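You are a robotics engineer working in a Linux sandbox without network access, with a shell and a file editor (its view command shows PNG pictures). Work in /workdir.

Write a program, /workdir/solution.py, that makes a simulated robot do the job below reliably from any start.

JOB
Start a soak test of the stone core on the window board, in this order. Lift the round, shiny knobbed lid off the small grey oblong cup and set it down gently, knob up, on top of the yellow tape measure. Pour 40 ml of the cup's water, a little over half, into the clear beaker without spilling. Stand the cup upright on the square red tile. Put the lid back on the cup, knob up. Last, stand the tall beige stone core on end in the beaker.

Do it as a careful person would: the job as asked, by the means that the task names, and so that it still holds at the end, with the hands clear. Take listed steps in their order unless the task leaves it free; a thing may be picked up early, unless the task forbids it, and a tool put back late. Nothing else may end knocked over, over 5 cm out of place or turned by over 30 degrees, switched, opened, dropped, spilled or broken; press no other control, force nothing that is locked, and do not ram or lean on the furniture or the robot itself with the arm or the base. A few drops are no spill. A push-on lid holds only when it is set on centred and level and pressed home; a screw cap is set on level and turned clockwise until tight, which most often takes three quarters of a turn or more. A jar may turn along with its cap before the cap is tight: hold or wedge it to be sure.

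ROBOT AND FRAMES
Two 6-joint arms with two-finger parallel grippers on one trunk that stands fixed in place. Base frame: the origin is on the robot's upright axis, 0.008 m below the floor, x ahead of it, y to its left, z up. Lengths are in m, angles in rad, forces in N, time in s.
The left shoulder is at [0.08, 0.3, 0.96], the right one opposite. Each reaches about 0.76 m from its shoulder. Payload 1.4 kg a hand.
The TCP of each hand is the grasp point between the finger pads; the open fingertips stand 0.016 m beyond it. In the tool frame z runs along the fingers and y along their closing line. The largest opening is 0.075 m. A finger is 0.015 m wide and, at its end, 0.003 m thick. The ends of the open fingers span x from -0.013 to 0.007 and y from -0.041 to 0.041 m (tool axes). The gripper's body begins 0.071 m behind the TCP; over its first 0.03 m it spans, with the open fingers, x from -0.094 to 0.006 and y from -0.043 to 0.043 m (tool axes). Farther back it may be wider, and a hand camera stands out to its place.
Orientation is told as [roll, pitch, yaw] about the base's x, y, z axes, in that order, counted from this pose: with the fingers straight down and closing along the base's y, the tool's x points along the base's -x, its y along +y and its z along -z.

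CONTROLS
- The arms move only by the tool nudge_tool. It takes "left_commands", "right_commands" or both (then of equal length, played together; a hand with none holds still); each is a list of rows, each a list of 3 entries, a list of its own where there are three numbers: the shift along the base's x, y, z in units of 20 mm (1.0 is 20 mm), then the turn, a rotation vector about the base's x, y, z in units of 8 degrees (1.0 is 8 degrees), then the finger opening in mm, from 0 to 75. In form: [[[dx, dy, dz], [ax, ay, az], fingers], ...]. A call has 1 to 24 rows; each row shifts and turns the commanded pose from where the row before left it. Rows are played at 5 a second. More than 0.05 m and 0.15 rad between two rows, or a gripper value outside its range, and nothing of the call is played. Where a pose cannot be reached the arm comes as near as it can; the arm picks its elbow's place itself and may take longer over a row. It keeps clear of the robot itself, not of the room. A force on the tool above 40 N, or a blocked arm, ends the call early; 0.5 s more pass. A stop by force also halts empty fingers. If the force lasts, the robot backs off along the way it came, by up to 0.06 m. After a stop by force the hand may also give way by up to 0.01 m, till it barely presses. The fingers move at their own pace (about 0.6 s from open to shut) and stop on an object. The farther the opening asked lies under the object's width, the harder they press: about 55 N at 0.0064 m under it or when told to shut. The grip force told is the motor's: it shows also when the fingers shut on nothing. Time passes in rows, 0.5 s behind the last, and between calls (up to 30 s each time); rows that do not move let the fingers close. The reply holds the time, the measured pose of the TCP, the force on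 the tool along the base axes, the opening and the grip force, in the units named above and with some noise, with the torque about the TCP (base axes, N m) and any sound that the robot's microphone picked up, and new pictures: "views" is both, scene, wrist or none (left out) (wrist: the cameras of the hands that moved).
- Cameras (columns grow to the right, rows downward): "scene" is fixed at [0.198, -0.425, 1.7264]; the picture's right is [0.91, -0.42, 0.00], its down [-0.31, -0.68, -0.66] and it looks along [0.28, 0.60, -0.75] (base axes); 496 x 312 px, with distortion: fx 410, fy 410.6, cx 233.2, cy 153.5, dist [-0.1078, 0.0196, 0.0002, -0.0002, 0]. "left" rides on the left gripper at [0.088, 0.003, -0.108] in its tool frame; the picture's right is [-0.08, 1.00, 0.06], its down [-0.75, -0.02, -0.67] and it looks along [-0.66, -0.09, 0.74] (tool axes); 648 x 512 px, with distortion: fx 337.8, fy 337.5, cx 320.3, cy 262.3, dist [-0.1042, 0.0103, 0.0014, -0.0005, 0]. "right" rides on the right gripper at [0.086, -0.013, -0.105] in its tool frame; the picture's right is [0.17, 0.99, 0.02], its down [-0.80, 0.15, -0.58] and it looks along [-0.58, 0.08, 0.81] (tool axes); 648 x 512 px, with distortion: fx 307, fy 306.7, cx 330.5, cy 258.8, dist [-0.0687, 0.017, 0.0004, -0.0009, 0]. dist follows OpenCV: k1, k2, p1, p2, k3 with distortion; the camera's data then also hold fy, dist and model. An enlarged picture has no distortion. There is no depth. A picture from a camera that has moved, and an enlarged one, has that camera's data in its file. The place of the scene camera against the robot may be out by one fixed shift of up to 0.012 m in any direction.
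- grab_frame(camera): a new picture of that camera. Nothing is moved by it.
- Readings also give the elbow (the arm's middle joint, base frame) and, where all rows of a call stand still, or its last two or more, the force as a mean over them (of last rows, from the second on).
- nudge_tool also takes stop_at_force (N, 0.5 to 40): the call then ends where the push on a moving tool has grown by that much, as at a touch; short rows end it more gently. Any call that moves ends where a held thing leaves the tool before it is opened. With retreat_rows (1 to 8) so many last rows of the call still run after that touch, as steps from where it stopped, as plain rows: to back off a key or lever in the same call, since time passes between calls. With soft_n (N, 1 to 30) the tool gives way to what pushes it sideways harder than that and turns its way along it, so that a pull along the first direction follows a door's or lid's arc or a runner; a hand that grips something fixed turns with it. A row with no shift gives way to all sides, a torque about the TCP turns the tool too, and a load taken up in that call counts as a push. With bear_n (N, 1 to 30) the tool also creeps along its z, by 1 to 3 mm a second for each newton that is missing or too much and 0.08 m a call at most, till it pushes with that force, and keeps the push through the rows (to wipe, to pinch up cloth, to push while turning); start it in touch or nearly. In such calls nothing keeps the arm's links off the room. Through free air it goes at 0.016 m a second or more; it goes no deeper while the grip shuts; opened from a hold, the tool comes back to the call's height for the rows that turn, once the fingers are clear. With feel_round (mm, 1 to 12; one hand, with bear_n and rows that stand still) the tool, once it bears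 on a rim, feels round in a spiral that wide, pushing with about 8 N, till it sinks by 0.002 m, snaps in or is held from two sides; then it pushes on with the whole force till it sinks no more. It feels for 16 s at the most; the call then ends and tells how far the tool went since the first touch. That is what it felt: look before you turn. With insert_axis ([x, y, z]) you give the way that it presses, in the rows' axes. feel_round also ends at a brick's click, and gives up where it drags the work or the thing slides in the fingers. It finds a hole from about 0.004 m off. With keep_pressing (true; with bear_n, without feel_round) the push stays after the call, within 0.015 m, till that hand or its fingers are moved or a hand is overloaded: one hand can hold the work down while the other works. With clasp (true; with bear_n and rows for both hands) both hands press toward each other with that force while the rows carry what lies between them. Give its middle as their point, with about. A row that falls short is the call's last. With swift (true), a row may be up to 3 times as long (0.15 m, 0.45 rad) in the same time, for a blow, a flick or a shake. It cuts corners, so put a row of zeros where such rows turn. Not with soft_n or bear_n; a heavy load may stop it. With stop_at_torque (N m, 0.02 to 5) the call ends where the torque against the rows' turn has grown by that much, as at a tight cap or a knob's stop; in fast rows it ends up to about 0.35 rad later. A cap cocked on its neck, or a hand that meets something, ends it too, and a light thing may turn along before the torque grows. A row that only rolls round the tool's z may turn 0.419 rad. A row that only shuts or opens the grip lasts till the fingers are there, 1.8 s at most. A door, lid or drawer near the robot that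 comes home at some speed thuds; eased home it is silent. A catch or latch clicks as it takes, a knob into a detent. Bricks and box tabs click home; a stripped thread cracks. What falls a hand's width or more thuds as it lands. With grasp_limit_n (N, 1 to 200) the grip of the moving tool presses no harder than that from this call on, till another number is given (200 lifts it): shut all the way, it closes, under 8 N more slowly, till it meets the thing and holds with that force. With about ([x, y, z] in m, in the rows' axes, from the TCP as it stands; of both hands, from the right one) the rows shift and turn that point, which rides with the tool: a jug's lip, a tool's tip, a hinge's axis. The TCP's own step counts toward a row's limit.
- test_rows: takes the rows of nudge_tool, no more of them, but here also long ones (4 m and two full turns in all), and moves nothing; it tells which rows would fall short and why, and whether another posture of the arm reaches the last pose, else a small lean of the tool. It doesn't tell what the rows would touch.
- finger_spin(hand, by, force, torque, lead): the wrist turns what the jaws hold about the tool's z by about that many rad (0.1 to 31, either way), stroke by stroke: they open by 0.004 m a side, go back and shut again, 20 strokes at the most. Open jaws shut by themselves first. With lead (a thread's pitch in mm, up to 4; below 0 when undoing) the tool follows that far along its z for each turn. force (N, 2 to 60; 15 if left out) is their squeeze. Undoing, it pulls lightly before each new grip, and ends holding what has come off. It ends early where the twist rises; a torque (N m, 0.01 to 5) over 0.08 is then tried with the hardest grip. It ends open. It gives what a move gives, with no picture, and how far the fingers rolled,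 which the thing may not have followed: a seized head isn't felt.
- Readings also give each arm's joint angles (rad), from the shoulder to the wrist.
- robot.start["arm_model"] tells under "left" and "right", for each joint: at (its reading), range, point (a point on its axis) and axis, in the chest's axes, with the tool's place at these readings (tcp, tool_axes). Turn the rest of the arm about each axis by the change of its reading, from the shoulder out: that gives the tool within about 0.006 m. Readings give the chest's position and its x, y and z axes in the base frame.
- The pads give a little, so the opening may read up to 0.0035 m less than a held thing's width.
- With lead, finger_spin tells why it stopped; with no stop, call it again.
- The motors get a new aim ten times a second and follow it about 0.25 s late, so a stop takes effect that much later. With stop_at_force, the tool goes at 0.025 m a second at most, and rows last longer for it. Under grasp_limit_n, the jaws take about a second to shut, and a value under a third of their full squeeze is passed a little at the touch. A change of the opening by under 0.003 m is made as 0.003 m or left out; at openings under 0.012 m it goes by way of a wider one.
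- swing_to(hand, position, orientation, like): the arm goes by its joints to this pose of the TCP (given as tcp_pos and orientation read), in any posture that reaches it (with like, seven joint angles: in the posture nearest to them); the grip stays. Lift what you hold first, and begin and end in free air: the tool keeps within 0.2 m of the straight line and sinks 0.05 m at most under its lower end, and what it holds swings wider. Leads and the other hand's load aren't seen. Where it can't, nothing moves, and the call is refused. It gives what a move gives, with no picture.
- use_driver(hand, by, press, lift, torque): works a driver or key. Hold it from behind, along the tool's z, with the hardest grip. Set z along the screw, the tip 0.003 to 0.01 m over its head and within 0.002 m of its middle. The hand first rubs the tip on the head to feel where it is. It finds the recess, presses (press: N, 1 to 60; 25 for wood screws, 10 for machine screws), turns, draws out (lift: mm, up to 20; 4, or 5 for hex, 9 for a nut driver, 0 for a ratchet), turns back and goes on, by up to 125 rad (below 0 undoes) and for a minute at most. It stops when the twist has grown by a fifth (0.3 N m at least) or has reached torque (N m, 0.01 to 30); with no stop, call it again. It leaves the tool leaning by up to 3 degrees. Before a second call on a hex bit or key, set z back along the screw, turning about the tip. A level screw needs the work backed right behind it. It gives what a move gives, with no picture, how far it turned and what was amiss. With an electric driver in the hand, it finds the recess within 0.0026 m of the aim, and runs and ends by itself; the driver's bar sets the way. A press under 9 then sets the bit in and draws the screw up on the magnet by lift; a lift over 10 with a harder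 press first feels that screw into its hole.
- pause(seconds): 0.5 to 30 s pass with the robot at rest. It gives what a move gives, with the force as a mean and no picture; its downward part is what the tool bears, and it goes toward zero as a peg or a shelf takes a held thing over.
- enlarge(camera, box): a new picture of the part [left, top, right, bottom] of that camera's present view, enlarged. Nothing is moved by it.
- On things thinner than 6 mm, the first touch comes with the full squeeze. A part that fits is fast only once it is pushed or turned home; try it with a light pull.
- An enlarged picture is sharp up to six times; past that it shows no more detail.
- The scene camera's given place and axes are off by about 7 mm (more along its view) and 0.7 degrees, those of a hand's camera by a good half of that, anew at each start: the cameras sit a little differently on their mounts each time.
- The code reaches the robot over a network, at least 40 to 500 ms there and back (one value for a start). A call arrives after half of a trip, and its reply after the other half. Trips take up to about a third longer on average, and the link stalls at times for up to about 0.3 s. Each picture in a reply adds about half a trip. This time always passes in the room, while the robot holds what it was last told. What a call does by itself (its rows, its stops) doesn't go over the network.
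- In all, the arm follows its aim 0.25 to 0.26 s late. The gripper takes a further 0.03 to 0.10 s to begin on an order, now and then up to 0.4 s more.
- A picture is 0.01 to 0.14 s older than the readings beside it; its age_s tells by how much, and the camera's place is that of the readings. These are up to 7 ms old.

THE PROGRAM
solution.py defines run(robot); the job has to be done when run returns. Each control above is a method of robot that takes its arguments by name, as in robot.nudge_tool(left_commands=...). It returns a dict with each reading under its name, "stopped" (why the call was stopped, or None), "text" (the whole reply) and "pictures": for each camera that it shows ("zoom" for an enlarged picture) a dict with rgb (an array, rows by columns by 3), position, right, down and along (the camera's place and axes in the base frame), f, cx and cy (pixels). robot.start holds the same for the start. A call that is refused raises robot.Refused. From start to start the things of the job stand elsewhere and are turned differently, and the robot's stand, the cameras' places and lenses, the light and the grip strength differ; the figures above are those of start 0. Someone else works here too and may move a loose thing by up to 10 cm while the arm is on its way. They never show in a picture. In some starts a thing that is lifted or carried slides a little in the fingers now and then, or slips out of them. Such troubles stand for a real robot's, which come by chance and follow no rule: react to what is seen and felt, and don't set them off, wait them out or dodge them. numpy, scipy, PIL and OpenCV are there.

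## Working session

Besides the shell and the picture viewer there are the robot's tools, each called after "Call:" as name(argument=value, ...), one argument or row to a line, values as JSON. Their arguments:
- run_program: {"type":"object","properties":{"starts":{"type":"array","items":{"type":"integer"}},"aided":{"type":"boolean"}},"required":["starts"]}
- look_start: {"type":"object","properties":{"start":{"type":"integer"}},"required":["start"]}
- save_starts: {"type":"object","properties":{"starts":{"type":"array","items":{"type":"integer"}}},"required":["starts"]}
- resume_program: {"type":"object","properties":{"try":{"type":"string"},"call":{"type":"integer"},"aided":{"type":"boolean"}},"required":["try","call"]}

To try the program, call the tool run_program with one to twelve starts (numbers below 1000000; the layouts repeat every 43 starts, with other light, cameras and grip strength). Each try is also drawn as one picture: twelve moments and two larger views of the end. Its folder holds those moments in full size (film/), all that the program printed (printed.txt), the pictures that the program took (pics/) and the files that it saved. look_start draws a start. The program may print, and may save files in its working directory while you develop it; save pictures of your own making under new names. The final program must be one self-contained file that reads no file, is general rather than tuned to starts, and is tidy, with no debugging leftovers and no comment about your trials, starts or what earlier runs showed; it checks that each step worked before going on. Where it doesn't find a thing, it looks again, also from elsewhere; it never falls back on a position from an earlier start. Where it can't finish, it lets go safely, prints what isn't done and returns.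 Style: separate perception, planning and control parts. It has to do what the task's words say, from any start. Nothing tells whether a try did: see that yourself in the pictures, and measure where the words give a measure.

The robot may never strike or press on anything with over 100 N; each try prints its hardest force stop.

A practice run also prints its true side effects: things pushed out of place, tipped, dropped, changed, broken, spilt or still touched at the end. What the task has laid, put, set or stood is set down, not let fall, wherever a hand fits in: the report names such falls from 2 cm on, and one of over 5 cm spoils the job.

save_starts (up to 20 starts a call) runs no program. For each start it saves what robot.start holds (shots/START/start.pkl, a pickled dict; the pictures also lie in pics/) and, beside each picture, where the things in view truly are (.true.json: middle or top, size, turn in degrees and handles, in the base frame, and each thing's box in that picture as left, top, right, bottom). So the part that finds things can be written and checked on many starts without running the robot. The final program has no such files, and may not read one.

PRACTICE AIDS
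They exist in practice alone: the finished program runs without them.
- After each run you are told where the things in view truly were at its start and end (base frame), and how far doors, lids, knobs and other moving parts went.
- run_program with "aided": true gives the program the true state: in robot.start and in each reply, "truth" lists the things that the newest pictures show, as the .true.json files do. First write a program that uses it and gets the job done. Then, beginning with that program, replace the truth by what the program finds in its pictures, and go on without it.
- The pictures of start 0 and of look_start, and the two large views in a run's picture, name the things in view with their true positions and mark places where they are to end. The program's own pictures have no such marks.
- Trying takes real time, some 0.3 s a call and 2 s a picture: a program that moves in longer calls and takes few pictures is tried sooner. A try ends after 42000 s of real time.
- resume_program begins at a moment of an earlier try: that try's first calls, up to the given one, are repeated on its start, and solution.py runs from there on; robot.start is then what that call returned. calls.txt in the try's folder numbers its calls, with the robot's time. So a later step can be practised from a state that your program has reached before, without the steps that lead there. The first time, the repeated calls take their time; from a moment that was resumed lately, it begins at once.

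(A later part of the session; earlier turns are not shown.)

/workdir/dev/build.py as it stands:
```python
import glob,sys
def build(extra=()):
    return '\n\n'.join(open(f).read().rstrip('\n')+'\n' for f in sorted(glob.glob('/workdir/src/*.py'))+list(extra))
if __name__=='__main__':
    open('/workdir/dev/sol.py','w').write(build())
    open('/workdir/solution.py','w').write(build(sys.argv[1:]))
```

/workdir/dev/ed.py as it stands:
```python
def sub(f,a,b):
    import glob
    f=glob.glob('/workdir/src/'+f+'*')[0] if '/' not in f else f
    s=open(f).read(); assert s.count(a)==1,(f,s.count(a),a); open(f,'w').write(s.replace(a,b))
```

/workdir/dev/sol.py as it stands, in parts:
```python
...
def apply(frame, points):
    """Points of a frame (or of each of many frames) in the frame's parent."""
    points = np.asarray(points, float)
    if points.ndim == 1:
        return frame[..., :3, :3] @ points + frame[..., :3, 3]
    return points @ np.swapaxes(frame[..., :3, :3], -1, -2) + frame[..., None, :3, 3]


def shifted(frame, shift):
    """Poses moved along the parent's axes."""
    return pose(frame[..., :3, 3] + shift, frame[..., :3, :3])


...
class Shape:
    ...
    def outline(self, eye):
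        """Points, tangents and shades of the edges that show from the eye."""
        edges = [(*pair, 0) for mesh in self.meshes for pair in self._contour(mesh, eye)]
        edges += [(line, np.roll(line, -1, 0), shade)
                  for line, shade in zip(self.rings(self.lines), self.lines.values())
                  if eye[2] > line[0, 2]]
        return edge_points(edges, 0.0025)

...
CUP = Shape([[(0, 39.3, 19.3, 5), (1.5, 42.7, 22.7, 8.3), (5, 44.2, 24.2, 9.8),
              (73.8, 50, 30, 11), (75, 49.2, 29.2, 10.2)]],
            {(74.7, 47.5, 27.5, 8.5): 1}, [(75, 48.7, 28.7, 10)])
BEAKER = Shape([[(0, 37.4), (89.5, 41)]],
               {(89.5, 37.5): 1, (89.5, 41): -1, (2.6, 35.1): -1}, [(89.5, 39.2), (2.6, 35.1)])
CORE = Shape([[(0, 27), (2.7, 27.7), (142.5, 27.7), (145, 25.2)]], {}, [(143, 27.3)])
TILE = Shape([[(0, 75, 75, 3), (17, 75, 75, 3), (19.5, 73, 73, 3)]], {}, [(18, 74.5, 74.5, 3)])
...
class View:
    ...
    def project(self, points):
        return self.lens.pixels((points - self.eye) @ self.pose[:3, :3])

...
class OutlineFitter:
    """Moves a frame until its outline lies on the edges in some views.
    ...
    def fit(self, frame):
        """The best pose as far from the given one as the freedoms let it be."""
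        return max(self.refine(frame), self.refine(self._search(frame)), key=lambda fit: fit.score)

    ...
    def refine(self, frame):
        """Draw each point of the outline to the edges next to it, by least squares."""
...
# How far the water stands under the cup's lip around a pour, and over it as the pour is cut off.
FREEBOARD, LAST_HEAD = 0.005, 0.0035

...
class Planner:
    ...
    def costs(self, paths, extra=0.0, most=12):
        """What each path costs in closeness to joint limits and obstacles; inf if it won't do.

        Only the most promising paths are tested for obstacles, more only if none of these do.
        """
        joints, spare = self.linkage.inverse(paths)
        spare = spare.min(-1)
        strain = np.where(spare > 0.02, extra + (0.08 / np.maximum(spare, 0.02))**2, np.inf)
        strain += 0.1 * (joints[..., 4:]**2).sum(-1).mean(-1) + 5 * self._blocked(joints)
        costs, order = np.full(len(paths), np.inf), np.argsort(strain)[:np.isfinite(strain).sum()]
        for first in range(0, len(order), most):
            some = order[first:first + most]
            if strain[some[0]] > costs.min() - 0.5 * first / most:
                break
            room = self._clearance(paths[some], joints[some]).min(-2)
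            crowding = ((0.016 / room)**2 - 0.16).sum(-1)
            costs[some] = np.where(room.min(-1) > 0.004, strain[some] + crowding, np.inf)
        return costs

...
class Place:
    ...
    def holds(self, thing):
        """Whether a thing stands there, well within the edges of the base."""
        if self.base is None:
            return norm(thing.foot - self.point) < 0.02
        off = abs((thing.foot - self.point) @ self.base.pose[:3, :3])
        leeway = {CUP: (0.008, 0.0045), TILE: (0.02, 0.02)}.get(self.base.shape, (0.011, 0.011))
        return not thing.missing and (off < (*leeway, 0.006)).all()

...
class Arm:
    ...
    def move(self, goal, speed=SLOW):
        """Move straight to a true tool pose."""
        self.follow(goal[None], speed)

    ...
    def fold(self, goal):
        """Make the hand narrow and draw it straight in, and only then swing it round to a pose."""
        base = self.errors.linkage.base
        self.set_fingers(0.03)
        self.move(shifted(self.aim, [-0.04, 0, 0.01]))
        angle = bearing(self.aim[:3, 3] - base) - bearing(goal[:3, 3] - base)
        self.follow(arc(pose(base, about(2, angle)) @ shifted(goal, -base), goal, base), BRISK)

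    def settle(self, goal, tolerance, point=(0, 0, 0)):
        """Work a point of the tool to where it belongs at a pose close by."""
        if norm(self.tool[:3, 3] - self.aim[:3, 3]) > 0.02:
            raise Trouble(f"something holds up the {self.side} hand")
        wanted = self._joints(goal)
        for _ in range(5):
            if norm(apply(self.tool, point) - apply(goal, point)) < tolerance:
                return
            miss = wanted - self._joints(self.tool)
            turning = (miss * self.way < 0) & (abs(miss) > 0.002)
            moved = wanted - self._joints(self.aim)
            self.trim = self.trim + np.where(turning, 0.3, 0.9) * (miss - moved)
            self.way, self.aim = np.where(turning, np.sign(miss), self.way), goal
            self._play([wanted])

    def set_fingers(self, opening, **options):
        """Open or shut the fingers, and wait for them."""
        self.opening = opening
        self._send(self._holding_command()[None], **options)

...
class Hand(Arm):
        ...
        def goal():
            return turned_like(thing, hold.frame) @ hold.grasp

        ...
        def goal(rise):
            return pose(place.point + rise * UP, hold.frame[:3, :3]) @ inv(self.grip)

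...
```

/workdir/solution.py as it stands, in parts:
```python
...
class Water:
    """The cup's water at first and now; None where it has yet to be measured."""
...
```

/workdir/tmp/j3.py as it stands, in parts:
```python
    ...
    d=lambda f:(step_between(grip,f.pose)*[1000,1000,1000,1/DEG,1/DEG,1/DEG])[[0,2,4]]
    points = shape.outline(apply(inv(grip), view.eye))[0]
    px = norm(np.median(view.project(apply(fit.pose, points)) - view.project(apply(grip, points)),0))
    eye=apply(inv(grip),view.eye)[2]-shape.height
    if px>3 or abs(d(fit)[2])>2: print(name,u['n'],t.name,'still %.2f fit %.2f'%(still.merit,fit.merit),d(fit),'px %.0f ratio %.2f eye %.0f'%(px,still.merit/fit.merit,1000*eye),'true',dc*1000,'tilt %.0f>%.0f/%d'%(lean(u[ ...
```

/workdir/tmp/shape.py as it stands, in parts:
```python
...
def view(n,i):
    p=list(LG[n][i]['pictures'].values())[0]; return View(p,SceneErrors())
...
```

View /workdir/tmp/b.png

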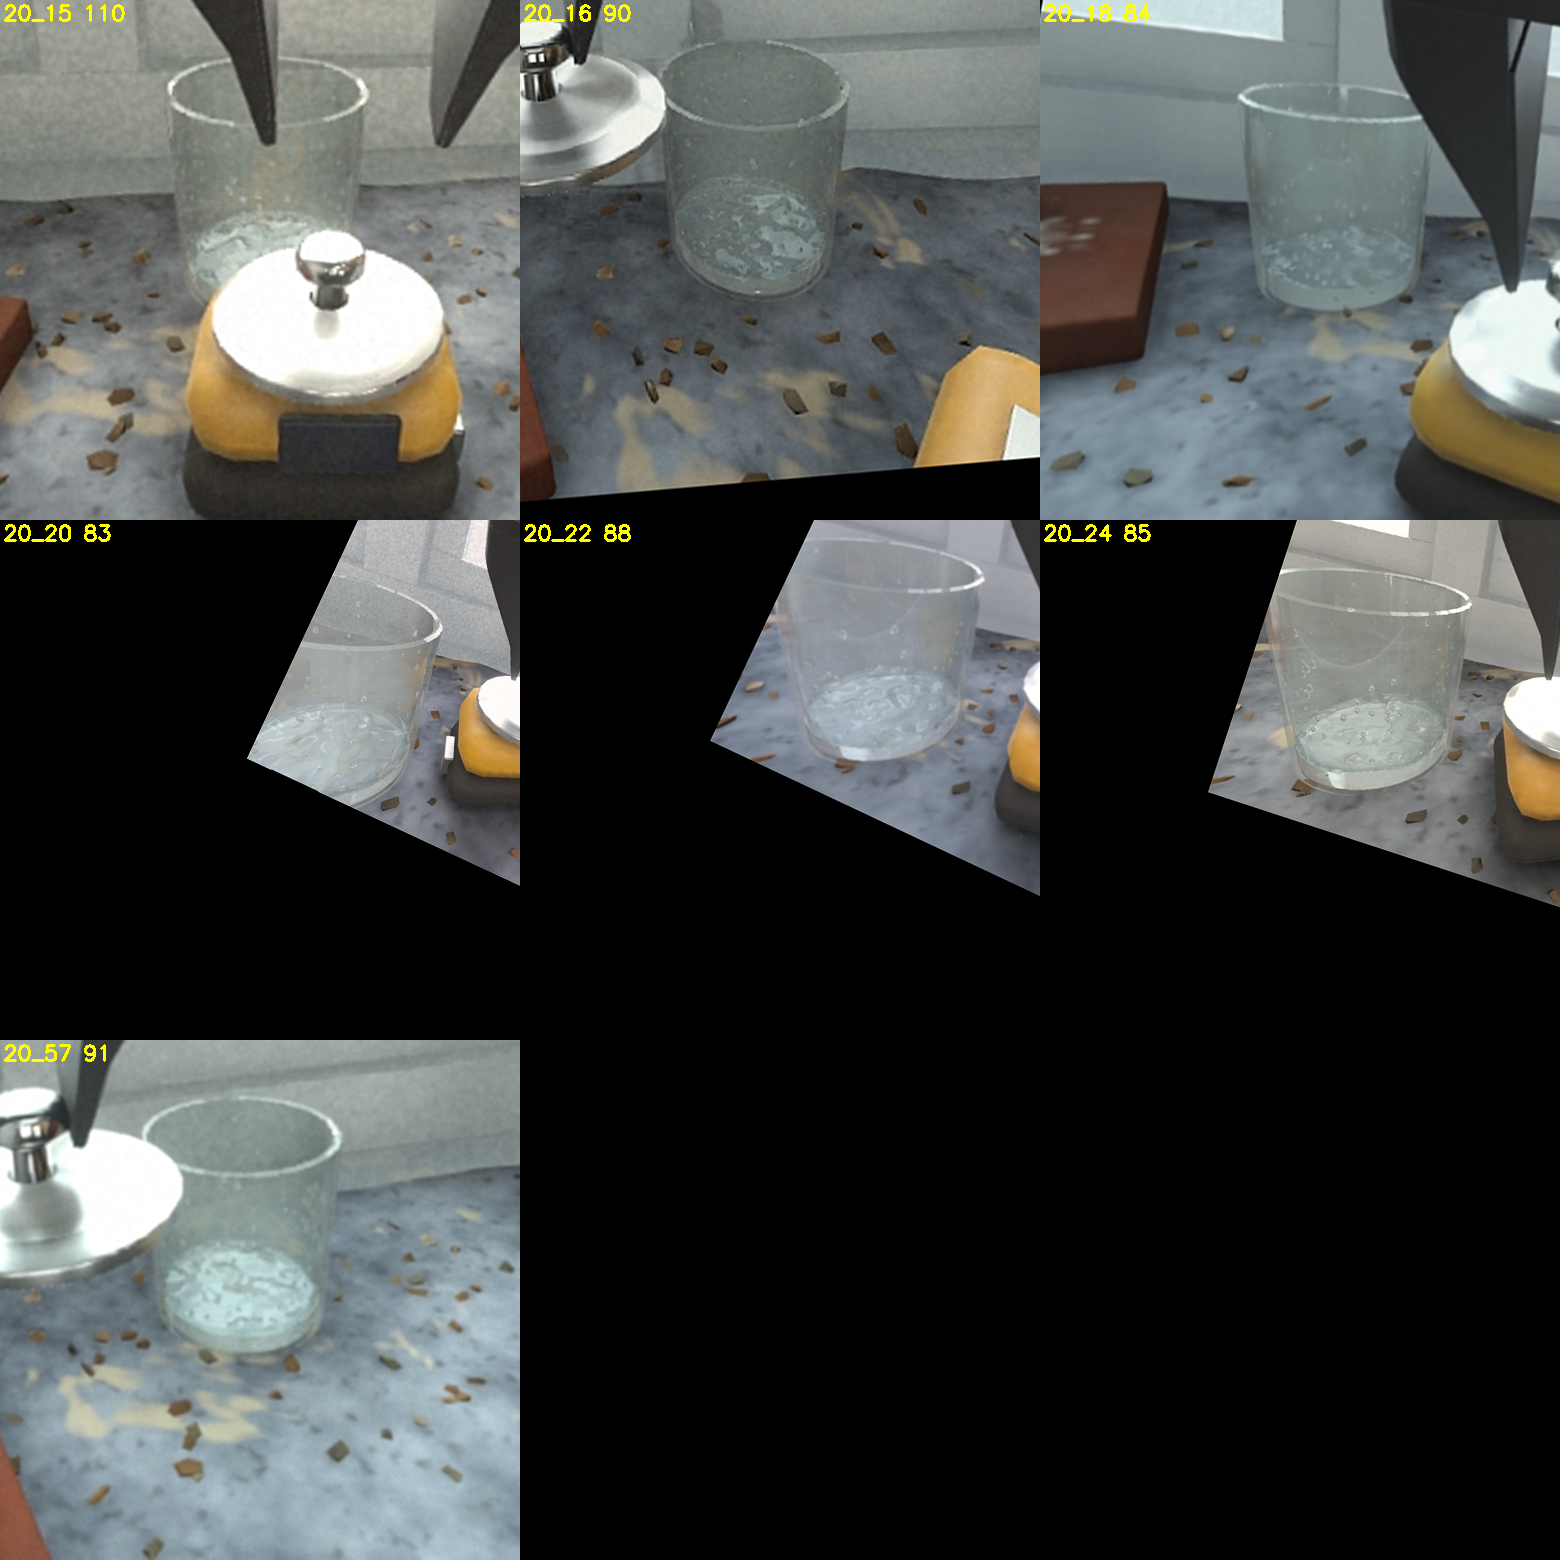

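View /workdir/tmp/a.png

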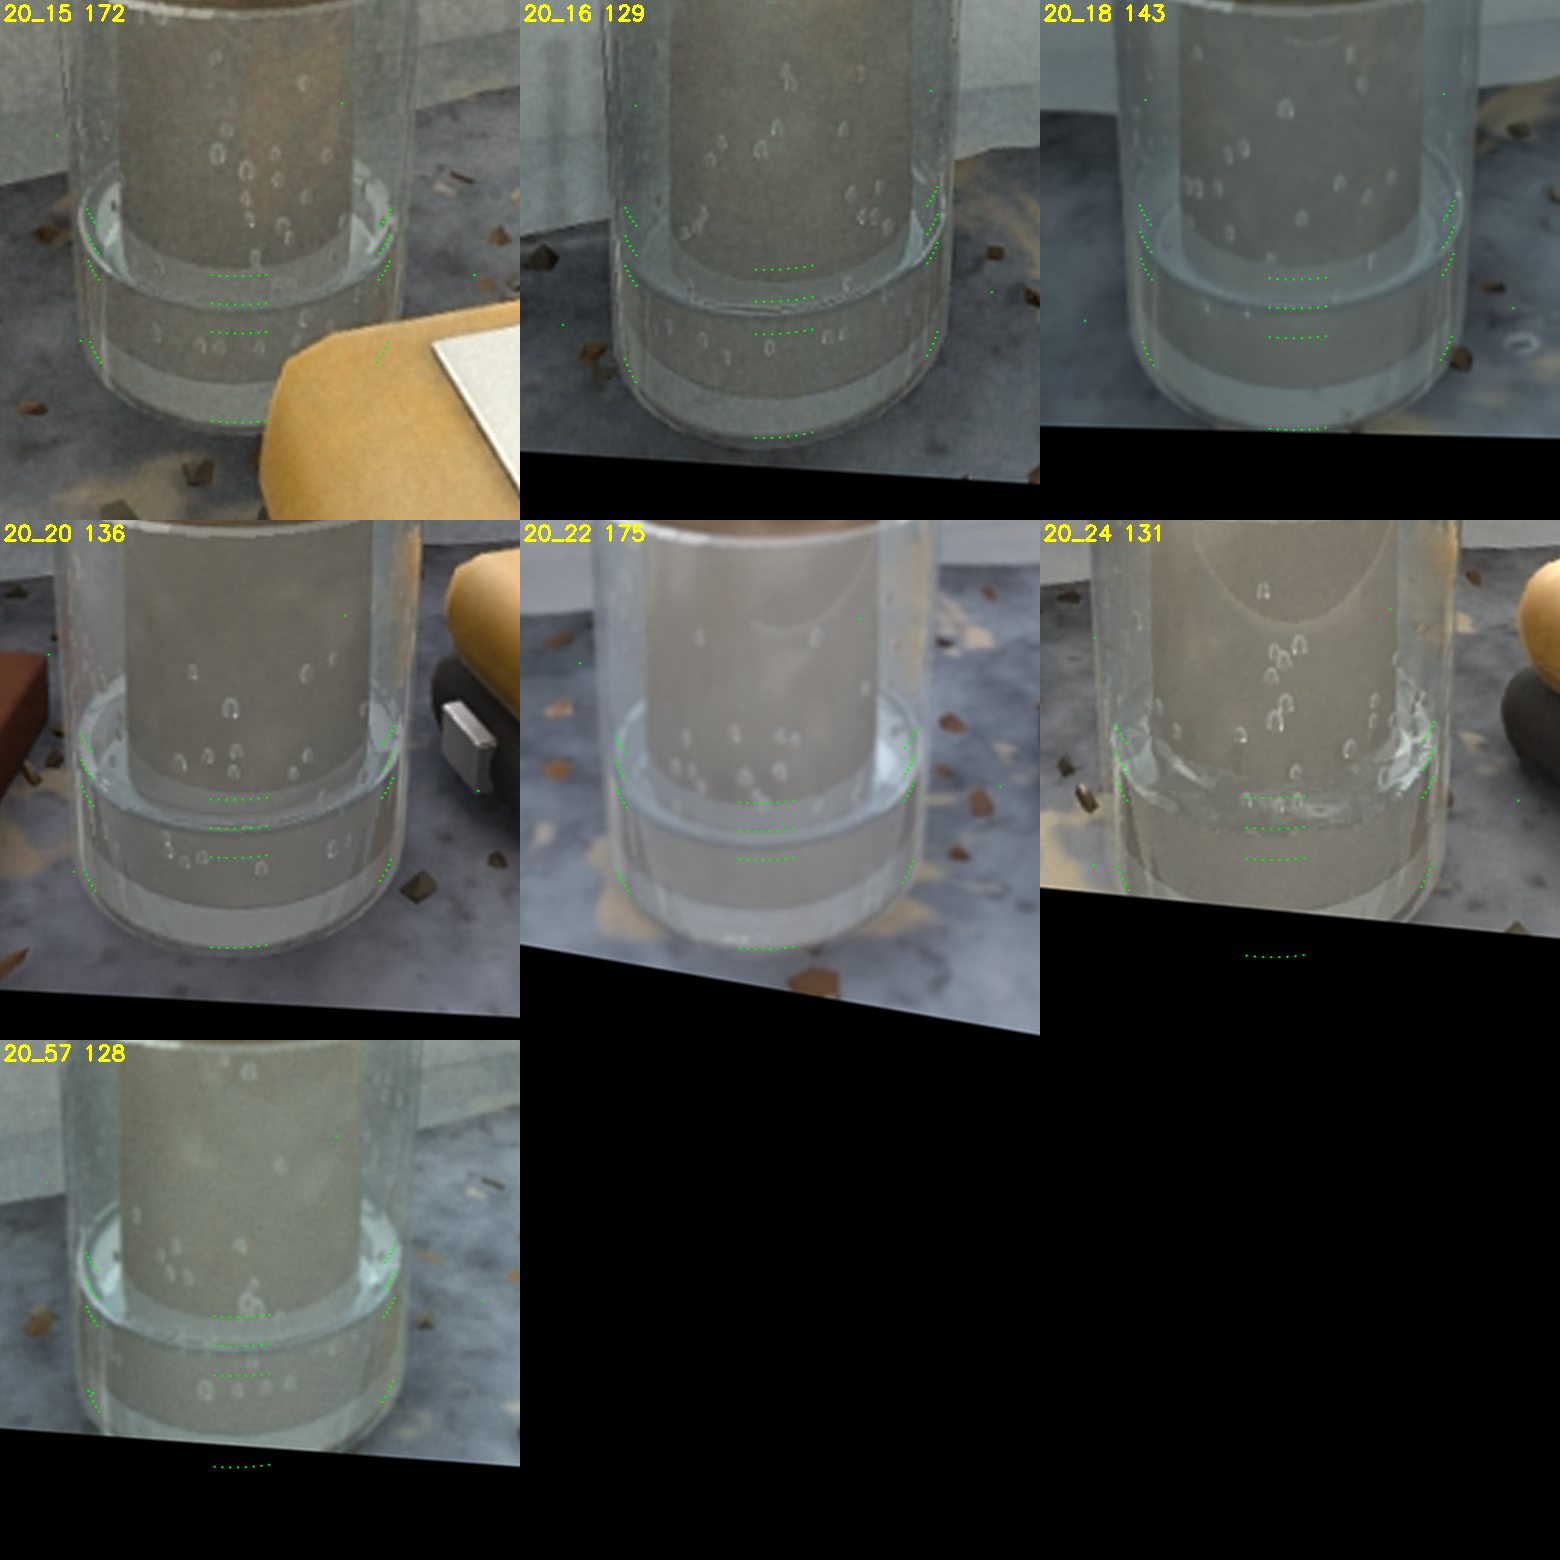

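```bash
cd /workdir && sed -n 188,212p runs/020_start15/trace.txt | cut -c1-230; echo; sed -n 216,275p runs/020_start22/trace.txt | grep -v "   mv\|align" | cut -c1-200
```

```text
[130 186s]      vs truth core [-9  3  3]
[131 189s]    mv l 8 at [544  -2 990] err [-0.3 -0.9  0.9] [-0.1  0.   0.2] open 70.1
[132 189s]      align False [0. 0. 0.] [0. 0. 0.]
[132 189s]    look +core 76/97 [ 0.4  0.7 -0.5]
[132 189s]      vs truth core [-8  4  3]
[133 190s]    mv l 1 at [544  -1 989] err [ 1.4 -1.3  2.5] [-0.2 -0.6 -0.2] open 70.1
[134 190s]    mv l 1 at [544  -1 989] err [ 0.   0.2 -1.2] [-0.1  0.2 -0.1] open 70.1
[135 192s]    mv l 1 at [544  -1 989] err [-1.3 -1.5 -1.1] [-0.   0.3 -0.2] open 55.2
[136 193s]    mv l 4 at [544  -1 989] err [-0.   1.2 -2.7] [0.  0.4 0.1] open 55.2
[137 195s] !! STOPPED stopped in row 5 (left hand): the held thing left the tool; the commanded pose is now the measured one ['time_s: 194.8', 'stopped in row 5 (left hand): the held thing left the tool; the commanded pose is now 
[137 195s] !! TROUBLE in take the left arm stopped: stopped in row 5 (left hand): the held thing left the tool; the commanded pose is now the measured one
[137 195s] >> left back_off cpu 25
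[138 196s]    mv l 1 at [ 558  -12 1084] err [1.5 0.3 5. ] [-0.5 -0.7  0. ] open 70.1
[139 198s]    mv l 8 at [ 496   12 1107] err [ 1.3  0.3 -4. ] [ 0.3  0.2 -0.2] open 70.1
[140 200s]    mv l 5 at [ 436   63 1062] err [ 1.5  1.3 -2.9] [0.2 0.2 0.3] open 70.1
[141 200s]    look .beak 20/77 [-1.3  1.2  0.2]
[141 200s]      vs truth
[142 202s]    mv l 4 at [ 405   83 1084] err [-0.4  1.2  1.1] [0.1 0.1 0.1] open 70.1
[143 202s]    look +beak 30/79 [-1.3  0.9  0.2]
[143 202s]      vs truth core [-8  3  4] beak [-7  3  3]
[143 202s] == move left core to beaker pitch 60 cost 0.6
[143 202s] >> left take core cpu 26
[144 204s]    mv l 6 at [ 489   16 1025] err [-1.2  2.4  3.2] [ 0.2  0.1 -0. ] open 70.1
[145 204s]      align False [0. 0. 0.] [0. 0. 0.]
[145 204s]    look +core 80/97 [-0.4 -0.8 -0.5]

[146 218s] >> left take core cpu 23
[148 221s]    look +tape 84/95 [ 0.5 -0.2  0.2] +core 71/95 [-9.8  1.4  0.5] +beak 47/95 [ 1.  -0.1  0.2]
[148 221s]      vs truth tape [13 -5 -3] core [14 -6 -3] beak [15 -6 -3]
[150 224s]    look +tape 61/82 [ 1.3 -0.7 -0.4] +core 71/95 [ 0.2 -0.4  0.5] +beak 46/87 [ 0.2 -0.4  0.5]
[150 224s]      vs truth tape [14 -6 -3] core [14 -7 -3] beak [16 -6 -3]
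[154 229s]    look H:core 71/93 [ 0.5 -0.8 -0.5][-0.1  0.2 -0.4] +tape 47/67 [-4.1  3.1 -0.2] +beak 41/91 [-0.1  0.1 -1.6]
[154 229s]      vs truth tape [10 -2 -3] beak [14 -6 -5] core [14 -6 -5] tilt 0.7/0
[156 231s]    look H:core 71/93 [ 0.3 -0.9 -0.4][ 0.1  0.1 -0.3]
[156 231s]      vs truth core [14 -6 -6] tilt 1.3/2
[156 231s] >> left put cpu 23
[156 231s] >> left inspect beaker cpu 23
[158 235s]    look H:core 71/96 [ 0.3 -0.9 -0.2][ 0.3  0.1 -0.3] +beak 100/67 [ 0.5  1.  -1.3]
[158 235s]      vs truth beak [13 -5 -5] core [12 -4 -5] tilt 0.8/1
[161 240s]    look H:core 71/93 [ 0.3 -0.8 -0.3][ 0.1  0.  -0.3]
[161 240s]      vs truth core [15 -5 -4] tilt 1.0/1
[165 244s]    look H:core 71/95 [ 0.4 -0.8 -0.3][-0.1  0.  -0.5]
[165 244s]      vs truth core [15 -5 -4] tilt 0.2/0
[168 248s]    look H:core 71/92 [ 0.6 -0.8 -0.7][ 0.1  0.3 -0.3] +tape 60/84 [ 1.2  0.4 -0.1] +beak 43/89 [ 2.6  0.2 -0.7]
[168 248s]      vs truth tape [11 -2 -3] beak [15 -5 -4] core [15 -5 -4] tilt 0.4/1
[170 251s] >> left let_go cpu 24
[173 256s] >> left inspect core cpu 24
[175 258s]    look +lid 45/76 [1.4 0.5 0.4] .cup 20/80 [1.6 0.2 0. ] +tape 100/88 [ 1.3 -2.3  0.5] +core 100/79 [-4.4  0.3 -0.5] +beak 74/77 [-0.8 -1.   0.5]
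[175 258s]      vs truth lid [18 -5 -3] tape [13 -4 -2] core [12 -5 -4] beak [14 -6 -3]
[176 261s] end cpu 25
```

```bash
cd /workdir && cat > tmp/e3.py <<'EOF'
import sys; sys.path.insert(0,'dev')
from ed import sub
sub('70','''        self.set_fingers(0.03)
        self.move(shifted(self.aim, [-0.04, 0, 0.01]))
''','''        self.set_fingers(0.03)
        if self.aim[0, 3] > goal[0, 3] + 0.08:
            self.move(shifted(self.aim, [-0.04, 0, 0.01]))
''')
sub('40','''    points = shape.outline(apply(inv(grip), view.eye))[0]
    shift = view.project(apply(fit.pose, points)) - view.project(apply(grip, points))
    unmoved = OutlineFitter(shape.outline, [view], freedoms / 15).refine(grip)
    return fit.pose if norm(np.median(shift, 0)) > 3 and unmoved.merit < 0.42 * fit.merit else grip
''','''    # The core's edges are plain; those of cup and lid are easily taken for their neighbours.
    unmoved = OutlineFitter(shape.outline, [view], freedoms / 15).refine(grip)
    return fit.pose if unmoved.merit < (0.85 if shape is CORE else 0.42) * fit.merit else grip
''')
sub('70','''self.aim[:3, 3]) > 0.02:''','''self.aim[:3, 3]) > 0.014:''')
sub('50','''        leeway = {CUP: (0.008, 0.0045), TILE: (0.02, 0.02)}.get(self.base.shape, (0.011, 0.011))
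        return not thing.missing and (off < (*leeway, 0.006)).all()''','''        leeways = {CUP: (0.008, 0.0045), TILE: (0.02, 0.02), BEAKER: (0.025, 0.025)}
        leeway = leeways.get(self.base.shape, (0.011, 0.011))
        return not thing.missing and (off < (*leeway, 0.006)).all()''')
sub('50','''((0.016 / room)**2 - 0.16)''','''((0.016 / np.maximum(room, 0.004))**2 - 0.16)''')
sub('50','0.005, 0.0035','0.005, 0.0038')
EOF
python3 tmp/e3.py && python3 dev/build.py dev/spy.py && for s in 57 15 16 18 20 22 24; do head -4 runs/020_start$s/trace.txt | cut -c1-110; done
```

```text
[1 1s]    mv r 1 at [ 389 -221  885] err [-2.  -0.6 -2.7] [-0.1  0.6 -0.1] open 30.4
[2 3s]    mv r 6 at [ 349 -221  895] err [-0.9 -0.1 -2.3] [-0.1  0.6 -0.1] open 30.4
[3 8s]    mv r 15 at [ 199 -449 1060] err [-2.2 -1.7  3.3] [-0.8 -0.4  0. ] open 30.4
[4 10s]    mv l 7 at [ 289  300 1060] err [-0.7  0.4 -0.6] [ 0.1 -0.2  0.1] open 74.9
[1 1s]    mv r 1 at [ 303 -300  884] err [-2.1  0.5 -1.8] [0.  0.6 0.1] open 30.4
[2 3s]    mv r 6 at [ 263 -300  894] err [-0.7  0.1 -1.5] [0.  0.3 0.2] open 30.4
[3 6s]    mv r 13 at [ 199 -449 1060] err [-4.   0.2  1.8] [-0.1  0.2 -0.7] open 30.4
[4 8s]    mv l 7 at [ 290  300 1060] err [ 0.8 -0.9  2.1] [-0.2  0.2  0.2] open 75.0
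[1 1s]    mv r 1 at [ 306 -300  884] err [-2.1 -0.2 -1.8] [-0.   0.5 -0.1] open 30.2
[2 3s]    mv r 6 at [ 266 -300  894] err [-1.  -0.6 -0.8] [-0.   0.5 -0.1] open 30.2
[3 6s]    mv r 13 at [ 200 -450 1060] err [-1.7 -0.   1.8] [-0.7  0.  -0.3] open 30.2
[4 9s]    mv l 7 at [ 290  300 1059] err [-0.5 -1.1 -1.3] [-0.2  0.4  0.1] open 75.0
[1 1s]    mv r 1 at [ 302 -302  884] err [-2.1 -0.1 -1.8] [ 0.   0.5 -0. ] open 30.4
[2 3s]    mv r 6 at [ 262 -302  894] err [-0.4  0.3 -0.3] [ 0.   0.3 -0. ] open 30.4
[3 6s]    mv r 13 at [ 199 -450 1060] err [-3.   2.2  1.5] [-0.3  0.2 -0.8] open 30.4
[4 8s]    mv l 7 at [ 290  300 1060] err [-0.8 -0.3  0.6] [ 0.1  0.1 -0. ] open 75.0
[1 1s]    mv r 1 at [ 298 -244  884] err [-1.9 -0.7 -1.8] [-0.1  0.5 -0.1] open 30.4
[2 3s]    mv r 6 at [ 258 -244  894] err [-1.   0.2 -1.5] [-0.   0.2  0.1] open 30.4
[3 6s]    mv r 15 at [ 200 -449 1060] err [-2.5  0.3  2.1] [-0.4  0.  -0.4] open 30.4
[4 8s]    mv l 7 at [ 290  300 1060] err [-0.3 -2.5 -0.4] [-0.2 -0.   0.3] open 74.9
[1 1s]    mv r 1 at [ 388 -221  885] err [-2.1 -0.3 -2.8] [-0.1  0.6  0. ] open 30.0
[2 3s]    mv r 6 at [ 348 -221  895] err [-0.3  0.1 -2.1] [-0.1  0.5  0. ] open 30.0
[3 8s]    mv r 15 at [ 199 -449 1060] err [-3.9  0.7  1. ] [-0.4  0.4 -0.3] open 30.0
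[4 10s]    mv l 7 at [ 290  300 1060] err [ 0.6 -0.2 -1.2] [0.  0.2 0. ] open 74.9
[1 1s]    mv r 1 at [ 292 -377  884] err [-1.9  0.9 -1.8] [0.1 0.5 0.1] open 29.7
[2 3s]    mv r 6 at [ 252 -377  894] err [-0.8  0.8  0.1] [0.  0.2 0.1] open 29.7
[3 5s]    mv r 10 at [ 199 -450 1060] err [-0.7  1.   2.1] [-0.5 -0.1 -0.2] open 29.7
[4 7s]    mv l 7 at [ 289  300 1060] err [ 0.4 -0.7  0.4] [-0.3 -0.   0.1] open 75.1
```

```bash
cd /workdir && cat src/30_views.py | sed -n 1,144p; cat src/35_board.py
```

```text
# ======================================================================================
# Perception: pictures, and fitting outlines to their edges
# ======================================================================================

class Lens:
    """A camera's projection."""

    def __init__(self, picture):
        self.focal = np.array([picture["f"], picture.get("fy", picture["f"])], float)
        self.centre = np.array([picture["cx"], picture["cy"]], float) - 0.5
        self.bend = [float(k) for k in picture.get("dist", np.zeros(4))[:4]]
        self.size = np.array(picture["rgb"].shape[1::-1])

    def _distort(self, flat):
        k1, k2, p1, p2 = self.bend
        x, y = flat[..., 0], flat[..., 1]
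        r = x * x + y * y
        gain = 1 + r * (k1 + k2 * r)
        return np.stack([x * gain + 2 * p1 * x * y + p2 * (r + 2 * x * x),
                         y * gain + p1 * (r + 2 * y * y) + 2 * p2 * x * y], -1)

    def pixels(self, points):
        """Pixels of points in the camera's frame; what lies behind falls outside the picture."""
        depth = np.maximum(points[..., 2], 0.5 * np.hypot(points[..., 0], points[..., 1]) + 1e-9)
        flat = self._distort(points[..., :2] / depth[..., None])
        return np.where((depth > points[..., 2])[..., None], -1e3, flat * self.focal + self.centre)

    def rays(self, pixels):
        """The lines of sight through pixels, in the camera's frame."""
        flat = seen = (pixels - self.centre) / self.focal
        for _ in range(10 if any(self.bend) else 0):
            flat = np.clip(flat + seen - self._distort(flat), -2, 2)
        return np.concatenate([flat, np.ones_like(flat[..., :1])], -1)

    def frames(self, pixels, border=3):
        """Whether pixels lie in the picture."""
        return ((pixels >= border) & (pixels < self.size - border)).all(-1)


def camera_pose(picture):
    """The camera's pose as a picture's data give it."""
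    axes = np.column_stack([picture["right"], picture["down"], picture["along"]])
    return pose(picture["position"], Rotation.from_matrix(axes).as_matrix())


class View:
    """A picture from a hand's camera, with what is known of that hand."""

    def __init__(self, picture, errors, posture):
        self.rgb = picture["rgb"]
        self.lens = Lens(picture)
        self.given = camera_pose(picture)
        self.errors, self.posture = errors, posture
        self.place()

    def place(self):
        """Work out the true poses of the camera and its tool from the errors known by now."""
        self.pose, self.tool = self.errors.correct(self.given, self.posture)

    def carried_to(self, tool):
        """The view, as if its tool had this pose."""
        view = copy(self)
        view.pose, view.tool = tool @ inv(self.tool) @ self.pose, tool
        return view

    @property
    def eye(self):
        return self.pose[:3, 3]

    def scale(self, point):
        """Pixels to the metre at a point."""
        return self.lens.focal[0] / norm(point - self.eye)

    @cached_property
    def tones(self):
        """The picture's smoothed logarithm, in which contrasts don't depend on the light."""
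        return cv2.GaussianBlur(np.log(self.rgb.astype(np.float32) + 20), (0, 0), 0.7)

    def normals(self, points, tangents):
        """The directions in the picture that lie across edges, to their left."""
        along = self.project(points + 1e-4 * tangents) - self.project(points)
        return along[..., ::-1] * [1, -1] / (norm(along, axis=-1, keepdims=True) + 1e-12)

    def project(self, points):
        return self.lens.pixels((points - self.eye) @ self.pose[:3, :3])

    def cast(self, rays, height):
        """Where lines of sight meet a level plane."""
        rays = rays @ self.pose[:3, :3].T
        return self.eye + rays * ((self.eye[2] - height) / np.maximum(-rays[..., 2:], 1e-3))

    def sees(self, points, screens=()):
        """Whether points show in the picture, hidden neither by the hand nor by the screens."""
        seen, into_tool = self.lens.frames(self.project(points)), inv(self.tool)
        for solid in screens:
            seen[seen] = ~solid.hides(self.eye, points[seen])
        for solid in hand_solids(round(self.posture.opening, 3)):
            seen[seen] = ~solid.hides(apply(into_tool, self.eye), apply(into_tool, points[seen]))
        return seen


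def sample(image, pixels):
    """An image's values at a two-dimensional array of pixels."""
    return cv2.remap(image, pixels.astype(np.float32), None, cv2.INTER_LINEAR,
                     borderMode=cv2.BORDER_REPLICATE)


class EdgeProbe:
    """The picture's edges that lie across an expected outline, near each of its points."""

    STEP = 0.5

    def __init__(self, view, outline, reach):
        points, tangents, shades = outline
        self.view, self.points = view, points
        self.pixels = view.project(points)
        self.normals = view.normals(points, tangents)
        along = self.normals[:, ::-1] * [1, -1]
        offsets = np.arange(-reach - 1, reach + 1.01, self.STEP)
        spots = self.pixels[:, None] + offsets[:, None] * self.normals[:, None]
        left, middle, right = (sample(view.tones, spots + shift * along[:, None])
                               for shift in (-1.5, 0, 1.5))
        change = np.gradient((left + middle + right) / 3, self.STEP, axis=1)
        across = norm(change, axis=2) * (change.sum(2) * shades[:, None] <= 0)
        askew = norm(right - left, axis=2) / 3
        before, here, after = across[:, :-2], across[:, 1:-1], across[:, 2:]
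        peak = (here > before) & (here >= after)
        fine = 0.5 * (after - before) / np.maximum(2 * here - before - after, 1e-9)
        self.offsets = offsets[1:-1] + self.STEP * np.where(peak, fine, 0)
        self.weights = peak * here**2 / (here**2 + 0.03**2 + (3 * askew[:, 1:-1])**2)

    def nearest(self, expected, width):
        """For each point, the offset of the edges near the expected one, and their weight."""
        weights = self.weights * np.exp(-0.5 * ((self.offsets - expected[:, None]) / width)**2)
        total = weights.sum(1)
        return (weights * self.offsets).sum(1) / (total + 1e-9), total

    def slopes(self, centre, freedoms):
        """How far each point moves across the outline (pixels) with each freedom."""
        moves = freedoms[:, None, :3] + np.cross(freedoms[:, None, 3:], self.points - centre)
        moved = self.view.project(self.points + 1e-3 * moves) - self.pixels
        return (moved * self.normals).sum(-1).T / 1e-3


# ======================================================================================
# Perception: the board's pattern as the measure for cameras and arms
# ======================================================================================

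class Chart:
    """A raster of a level plane in front of the robot: columns along x, rows along y."""

    CORNER, EXTENT = np.array([0.22, -0.45]), np.array([0.64, 1.12])

    def __init__(self, step):
        self.step = step
        self.size = tuple(np.round(self.EXTENT / step).astype(int).tolist())

    def places(self, cells, height):
        """The points at (column, row) pairs."""
        return np.insert(self.CORNER + (cells + 0.5) * self.step, 2, height, axis=-1)

    def cells(self, points):
        """The (column, row) pairs of points."""
        return (points[..., :2] - self.CORNER) / self.step - 0.5

    def plane(self, height):
        """The points of all cells."""
        return self.places(np.dstack(np.meshgrid(*map(np.arange, self.size))), height)

    def draw(self, view, image, height, screens=()):
        """An image of a view as it looks from above on a plane, and where the plane shows."""
        points = Chart(0.008).plane(height)
        steep = view.eye[2] - height > 0.2 * norm(points - view.eye, axis=-1)
        seen = np.float32(steep & view.sees(points, screens))
        pixels = cv2.resize(np.float32(view.project(points)), self.size)
        return sample(image, pixels), cv2.resize(seen, self.size) > 0.999


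FINE, COARSE = Chart(0.001), Chart(0.002)


def overhead_grain(views, height):
    """The views' mean grain on a level plane: only edges that lie in it stay sharp."""
    total, count = 0, 0.5
    for view in views:
        tones, seen = COARSE.draw(view, view.tones, height)
        seen = cv2.erode(np.float32(seen), None)[..., None]
        total, count = total + grain(tones, 0.8) * seen, count + seen
    return total / count


class Pattern:
    """The fine pattern of the board from above, and where it is known."""

    HALF = 10

    def __init__(self, image, known):
        self.image, self.known = image, known

    @classmethod
    def of(cls, view, height, screens=()):
        tones, seen = FINE.draw(view, view.tones.mean(2), height, screens)
        fine = cv2.GaussianBlur(tones, (0, 0), 1) - cv2.GaussianBlur(tones, (0, 0), 4)
        return cls(np.uint8(np.clip(128 + 400 * fine, 0, 255)), seen)

    def match(self, other, reach):
        """Cells of this pattern, and the cells at most reach away where the other shows them."""
        size = 2 * self.HALF + 1
        shared = cv2.erode(np.uint8(self.known & other.known), np.ones((size, size)), borderValue=0)
        stride = max(10, int(np.sqrt(shared.sum() / 400)))
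        padded = cv2.copyMakeBorder(other.image, *[reach] * 4, cv2.BORDER_REPLICATE)
        pairs = []
        for y, x in np.argwhere(shared[::stride, ::stride]) * stride - self.HALF:
            peak = self._peak(cv2.matchTemplate(
                padded[y:y + size + 2 * reach, x:x + size + 2 * reach],
                self.image[y:y + size, x:x + size], cv2.TM_CCOEFF_NORMED))
            if peak is not None:
                pairs.append([[x, y], peak + [x, y] - reach])
        pairs = np.reshape(pairs, (-1, 2, 2)) + self.HALF
        if len(pairs) >= 15:
            agree = cv2.findHomography(pairs[:, 0], pairs[:, 1], cv2.RANSAC, 1.2)[1]
            pairs = pairs[agree.ravel() > 0]
        return (pairs[:, 0], pairs[:, 1]) if len(pairs) >= 15 else None

    @staticmethod
    def _peak(scores):
        _, best, _, (x, y) = cv2.minMaxLoc(scores)
        if best < 0.65 or min(x, y) == 0 or max(x, y) == len(scores) - 1:
            return None
        (a, b, c), (d, e, f), (g, h, i) = scores[y - 1:y + 2, x - 1:x + 2].tolist()
        skew = (c + g - a - i) / 4
        curvature = np.array([[2 * e - d - f, skew], [skew, 2 * e - b - h]])
        least, most = np.linalg.eigvalsh(curvature)
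        if least < max(0.01, 0.08 * most):
            return None
        return [x, y] + np.linalg.solve(curvature, [(f - d) / 2, (h - b) / 2])

    def agrees(self, other):
        """Where both patterns show the same."""
        first, second = (np.float32(pattern.image) - 128 for pattern in (self, other))
        both, one, two = (cv2.blur(a * b, (17, 17))
                          for a, b in ((first, second), (first, first), (second, second)))
        return self.known & other.known & (both > 0.35 * (one + two) + 7)


def estimate(values, covariance, misfit, rounds):
    """Update values and their covariance so that the misfits (rows of two) become small."""
    root, taken = np.linalg.cholesky(covariance), np.zeros(len(values))
    for _ in range(rounds):
        now = values + root @ taken
        errors = misfit(now)
        slopes = np.array([(misfit(now + 1e-3 * step) - errors).ravel() / 1e-3 for step in root.T])
        sizes = norm(errors, axis=1)
        weighted = slopes * np.repeat(1 / (1 + (sizes / np.median(sizes) / 3)**2), 2)
        matrix = np.eye(len(values)) + weighted @ slopes.T
        taken = taken - np.linalg.solve(matrix, taken + weighted @ errors.ravel())
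    return values + root @ taken, root @ inv(matrix) @ root.T


def calibrate_mount(views):
    """Find how a hand's camera sits, from the fingers that all its views show alike."""
    view = views[0].carried_to(np.eye(4))
    view.rgb = sum(np.float32(each.rgb) for each in views) / len(views)
    chains = [chain for edges in FINGER_EDGES for chain in both_fingers(edges, view.posture.opening)]
    outline = edge_points([(chain[:-1], chain[1:], 0) for chain in chains], 0.0015)
    fit = OutlineFitter(lambda eye: outline, [view], np.eye(6) * 0.004, None).fit(np.eye(4))
    if fit.score < 0.4:
        raise Trouble("the hand's camera doesn't show its fingers")
    mount = inv(fit.pose) @ nudged(np.eye(4), view.errors.values[ArmErrors.MOUNT])
    view.errors.values[ArmErrors.MOUNT] = step_between(np.eye(4), mount)


# From the front edge of the board to the dust sheet before the window.
BOARD_DEPTH = 0.266


class Board:
    """The board's height, pattern and extent, from views of one hand, whose errors come with it."""

    def __init__(self, views, height):
        self.height = height
        errors = views[0].errors
        prior = np.r_[errors.values, height], np.diag(np.r_[errors.SPREAD, 0.04]**2)
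        self._adopt(views, prior[0])
        for reach, apart in ((36, 2), (6, len(views))):
            links = self._links(views, reach, apart)
            if len(links) < 4:
                raise Trouble("the window board isn't in sight")
            values, covariance = estimate(*prior, partial(self._misfit, views, links), 5)
            self._adopt(views, values)
            errors.covariance = covariance[:-1, :-1]
        self.frame = self._corner(views)
        self.pattern = self._mosaic(views)

    def _adopt(self, views, values):
        views[0].errors.values, self.height = values[:-1], values[-1]
        for view in views:
            view.place()

    def _links(self, views, reach, apart):
        """Pairs of views, with the first one's rays to spots and the second one's pixels of them."""
        patterns, links = [Pattern.of(view, self.height) for view in views], []
        for i, j in combinations(range(len(views)), 2):
            cells = patterns[i].match(patterns[j], reach) if j - i <= apart else None
            if cells:
                first, second = (view.project(FINE.places(spots, self.height))
                                 for view, spots in zip((views[i], views[j]), cells))
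                links.append((views[i], views[i].lens.rays(first), views[j], second))
        return links

    def _misfit(self, views, links, values):
        self._adopt(views, values)
        return np.vstack([second.project(first.cast(rays, self.height)) - pixels
                          for first, rays, second, pixels in links]) / 3

    def _corner(self, views):
        """A frame at the right end of the board's front edge, with y along that edge."""
        edges = overhead_grain(views, self.height)
        xs, ys = np.arange(0.2, 0.65, 0.002), np.arange(-0.5, 0.5, 0.004)
        lines = np.dstack(np.meshgrid(xs, ys, self.height))

        def strengths(rotation):
            found = sample(edges, COARSE.cells(lines @ rotation.T)) @ doubled(rotation[:, 0])
            return cv2.blur(found, (3, 1))

        rotation = max(about(2, np.arange(-15, 15, 0.3) * DEG),
                       key=lambda each: strengths(each).sum(0).max())
        found = strengths(rotation)
        front = found.sum(0).argmax()
        end = np.cumsum(found[:, front] - 0.6).argmin()
        return pose(rotation @ lines[end, front], rotation)

    def covers(self, points, border=0.0):
        """Whether points lie over the board."""
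        x, y, _ = np.moveaxis(apply(inv(self.frame), points), -1, 0)
        return (x > border) & (x < BOARD_DEPTH - border) & (y > 0.4 * x + border)

    def _mosaic(self, views):
        """Blend the views where they agree: there the board lies bare."""
        patterns = [Pattern.of(view, self.height) for view in views]
        votes = np.zeros((len(views), *FINE.size[::-1]), np.uint8)
        for i, j in combinations(range(len(views)), 2):
            votes[[i, j]] += patterns[i].agrees(patterns[j])
        total = votes.sum(0, dtype=np.float32)
        image = sum(np.float32(pattern.image) * count for pattern, count in zip(patterns, votes))
        return Pattern(np.uint8((image + 0.128) / (total + 0.001)),
                       (total >= 2) & self.covers(FINE.plane(self.height)))

    def align(self, view, screens, reach=10):
        """Correct the errors of a view's camera by the part of the board that it shows."""
        view.place()
        cells = self.pattern.match(Pattern.of(view, self.height, screens), reach)
        if cells is None:
            return False
        spots, seeming = (FINE.places(each, self.height) for each in cells)
        pixels, errors = view.project(seeming), view.errors

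        def misfit(values):
            errors.values = values
            view.place()
            return (view.project(spots) - pixels) / 2

        errors.values, errors.covariance = estimate(
            errors.values, errors.covariance + np.diag(errors.DRIFT**2), misfit, 3)
        view.place()
        return True
```

```bash
cd /workdir && cat > tmp/e4.py <<'EOF'
import sys; sys.path.insert(0,'dev')
from ed import sub
sub('90','''        self.hand, self.scene, self.water = self.left, None, Water()
''','''        self.hand, self.scene, self.water = self.left, None, Water()
        self.mishaps = (Trouble, robot.Refused, ValueError)
''')
sub('90','''            except Trouble as trouble:
                print("Trouble:", trouble)
                remedies = {BadGrip: self.set_aside, NoPlan: self.look_over}
                with suppress(Trouble):
''','''            except self.mishaps as trouble:
                print("Trouble:", trouble)
                remedies = {BadGrip: self.set_aside, NoPlan: self.look_over}
                with suppress(*self.mishaps):
''')
EOF
python3 tmp/e4.py; python3 dev/build.py; awk 'length>100{print FILENAME":"FNR": "$0}' src/*; python3 -m pyflakes solution.py 2>&1 | head; python3 - <<'EOF'
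import ast,re,collections
src=open('/workdir/solution.py').read(); t=ast.parse(src)
names=set()
for n in ast.walk(t):
    if isinstance(n,(ast.FunctionDef,ast.ClassDef)): names.add(n.name)
    if isinstance(n,(ast.Import,ast.ImportFrom)): names|={a.asname or a.name for a in n.names}
    if isinstance(n,ast.Name) and isinstance(n.ctx,ast.Store): names.add(n.id)
    if isinstance(n,ast.Attribute) and isinstance(n.ctx,ast.Store): names.add(n.attr)
used={n.id for n in ast.walk(t) if isinstance(n,ast.Name) and isinstance(n.ctx,ast.Load)}|{n.attr for n in ast.walk(t) if isinstance(n,ast.Attribute) and isinstance(n.ctx,ast.Load)}
print(sorted(names-used))
EOF
cat dev/build.py
```

```text
src/30_views.py:165:         return cls(frame, shown, np.minimum(weights, 1).mean(), np.linalg.eigvals(shares).real.min())
src/35_board.py:120:     chains = [chain for edges in FINGER_EDGES for chain in both_fingers(edges, view.posture.opening)]
src/35_board.py:157:         """Pairs of views, with the first one's rays to spots and the second one's pixels of them."""
src/50_planning.py:212:             pose(end[:3, 3] + UP * max(height - end[2, 3], 0) + out * min(radius / norm(out) - 1, 0),
src/50_planning.py:341:             holds = {arm: self._planner(arm, thing, grasps).hold(same_poses(thing), grasps.tools, use)
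python3.13: No module named pyflakes
['_']
import glob,sys
def build(extra=()):
    return '\n\n'.join(open(f).read().rstrip('\n')+'\n' for f in sorted(glob.glob('/workdir/src/*.py'))+list(extra))
if __name__=='__main__':
    open('/workdir/dev/sol.py','w').write(build())
    open('/workdir/solution.py','w').write(build(sys.argv[1:]))
```

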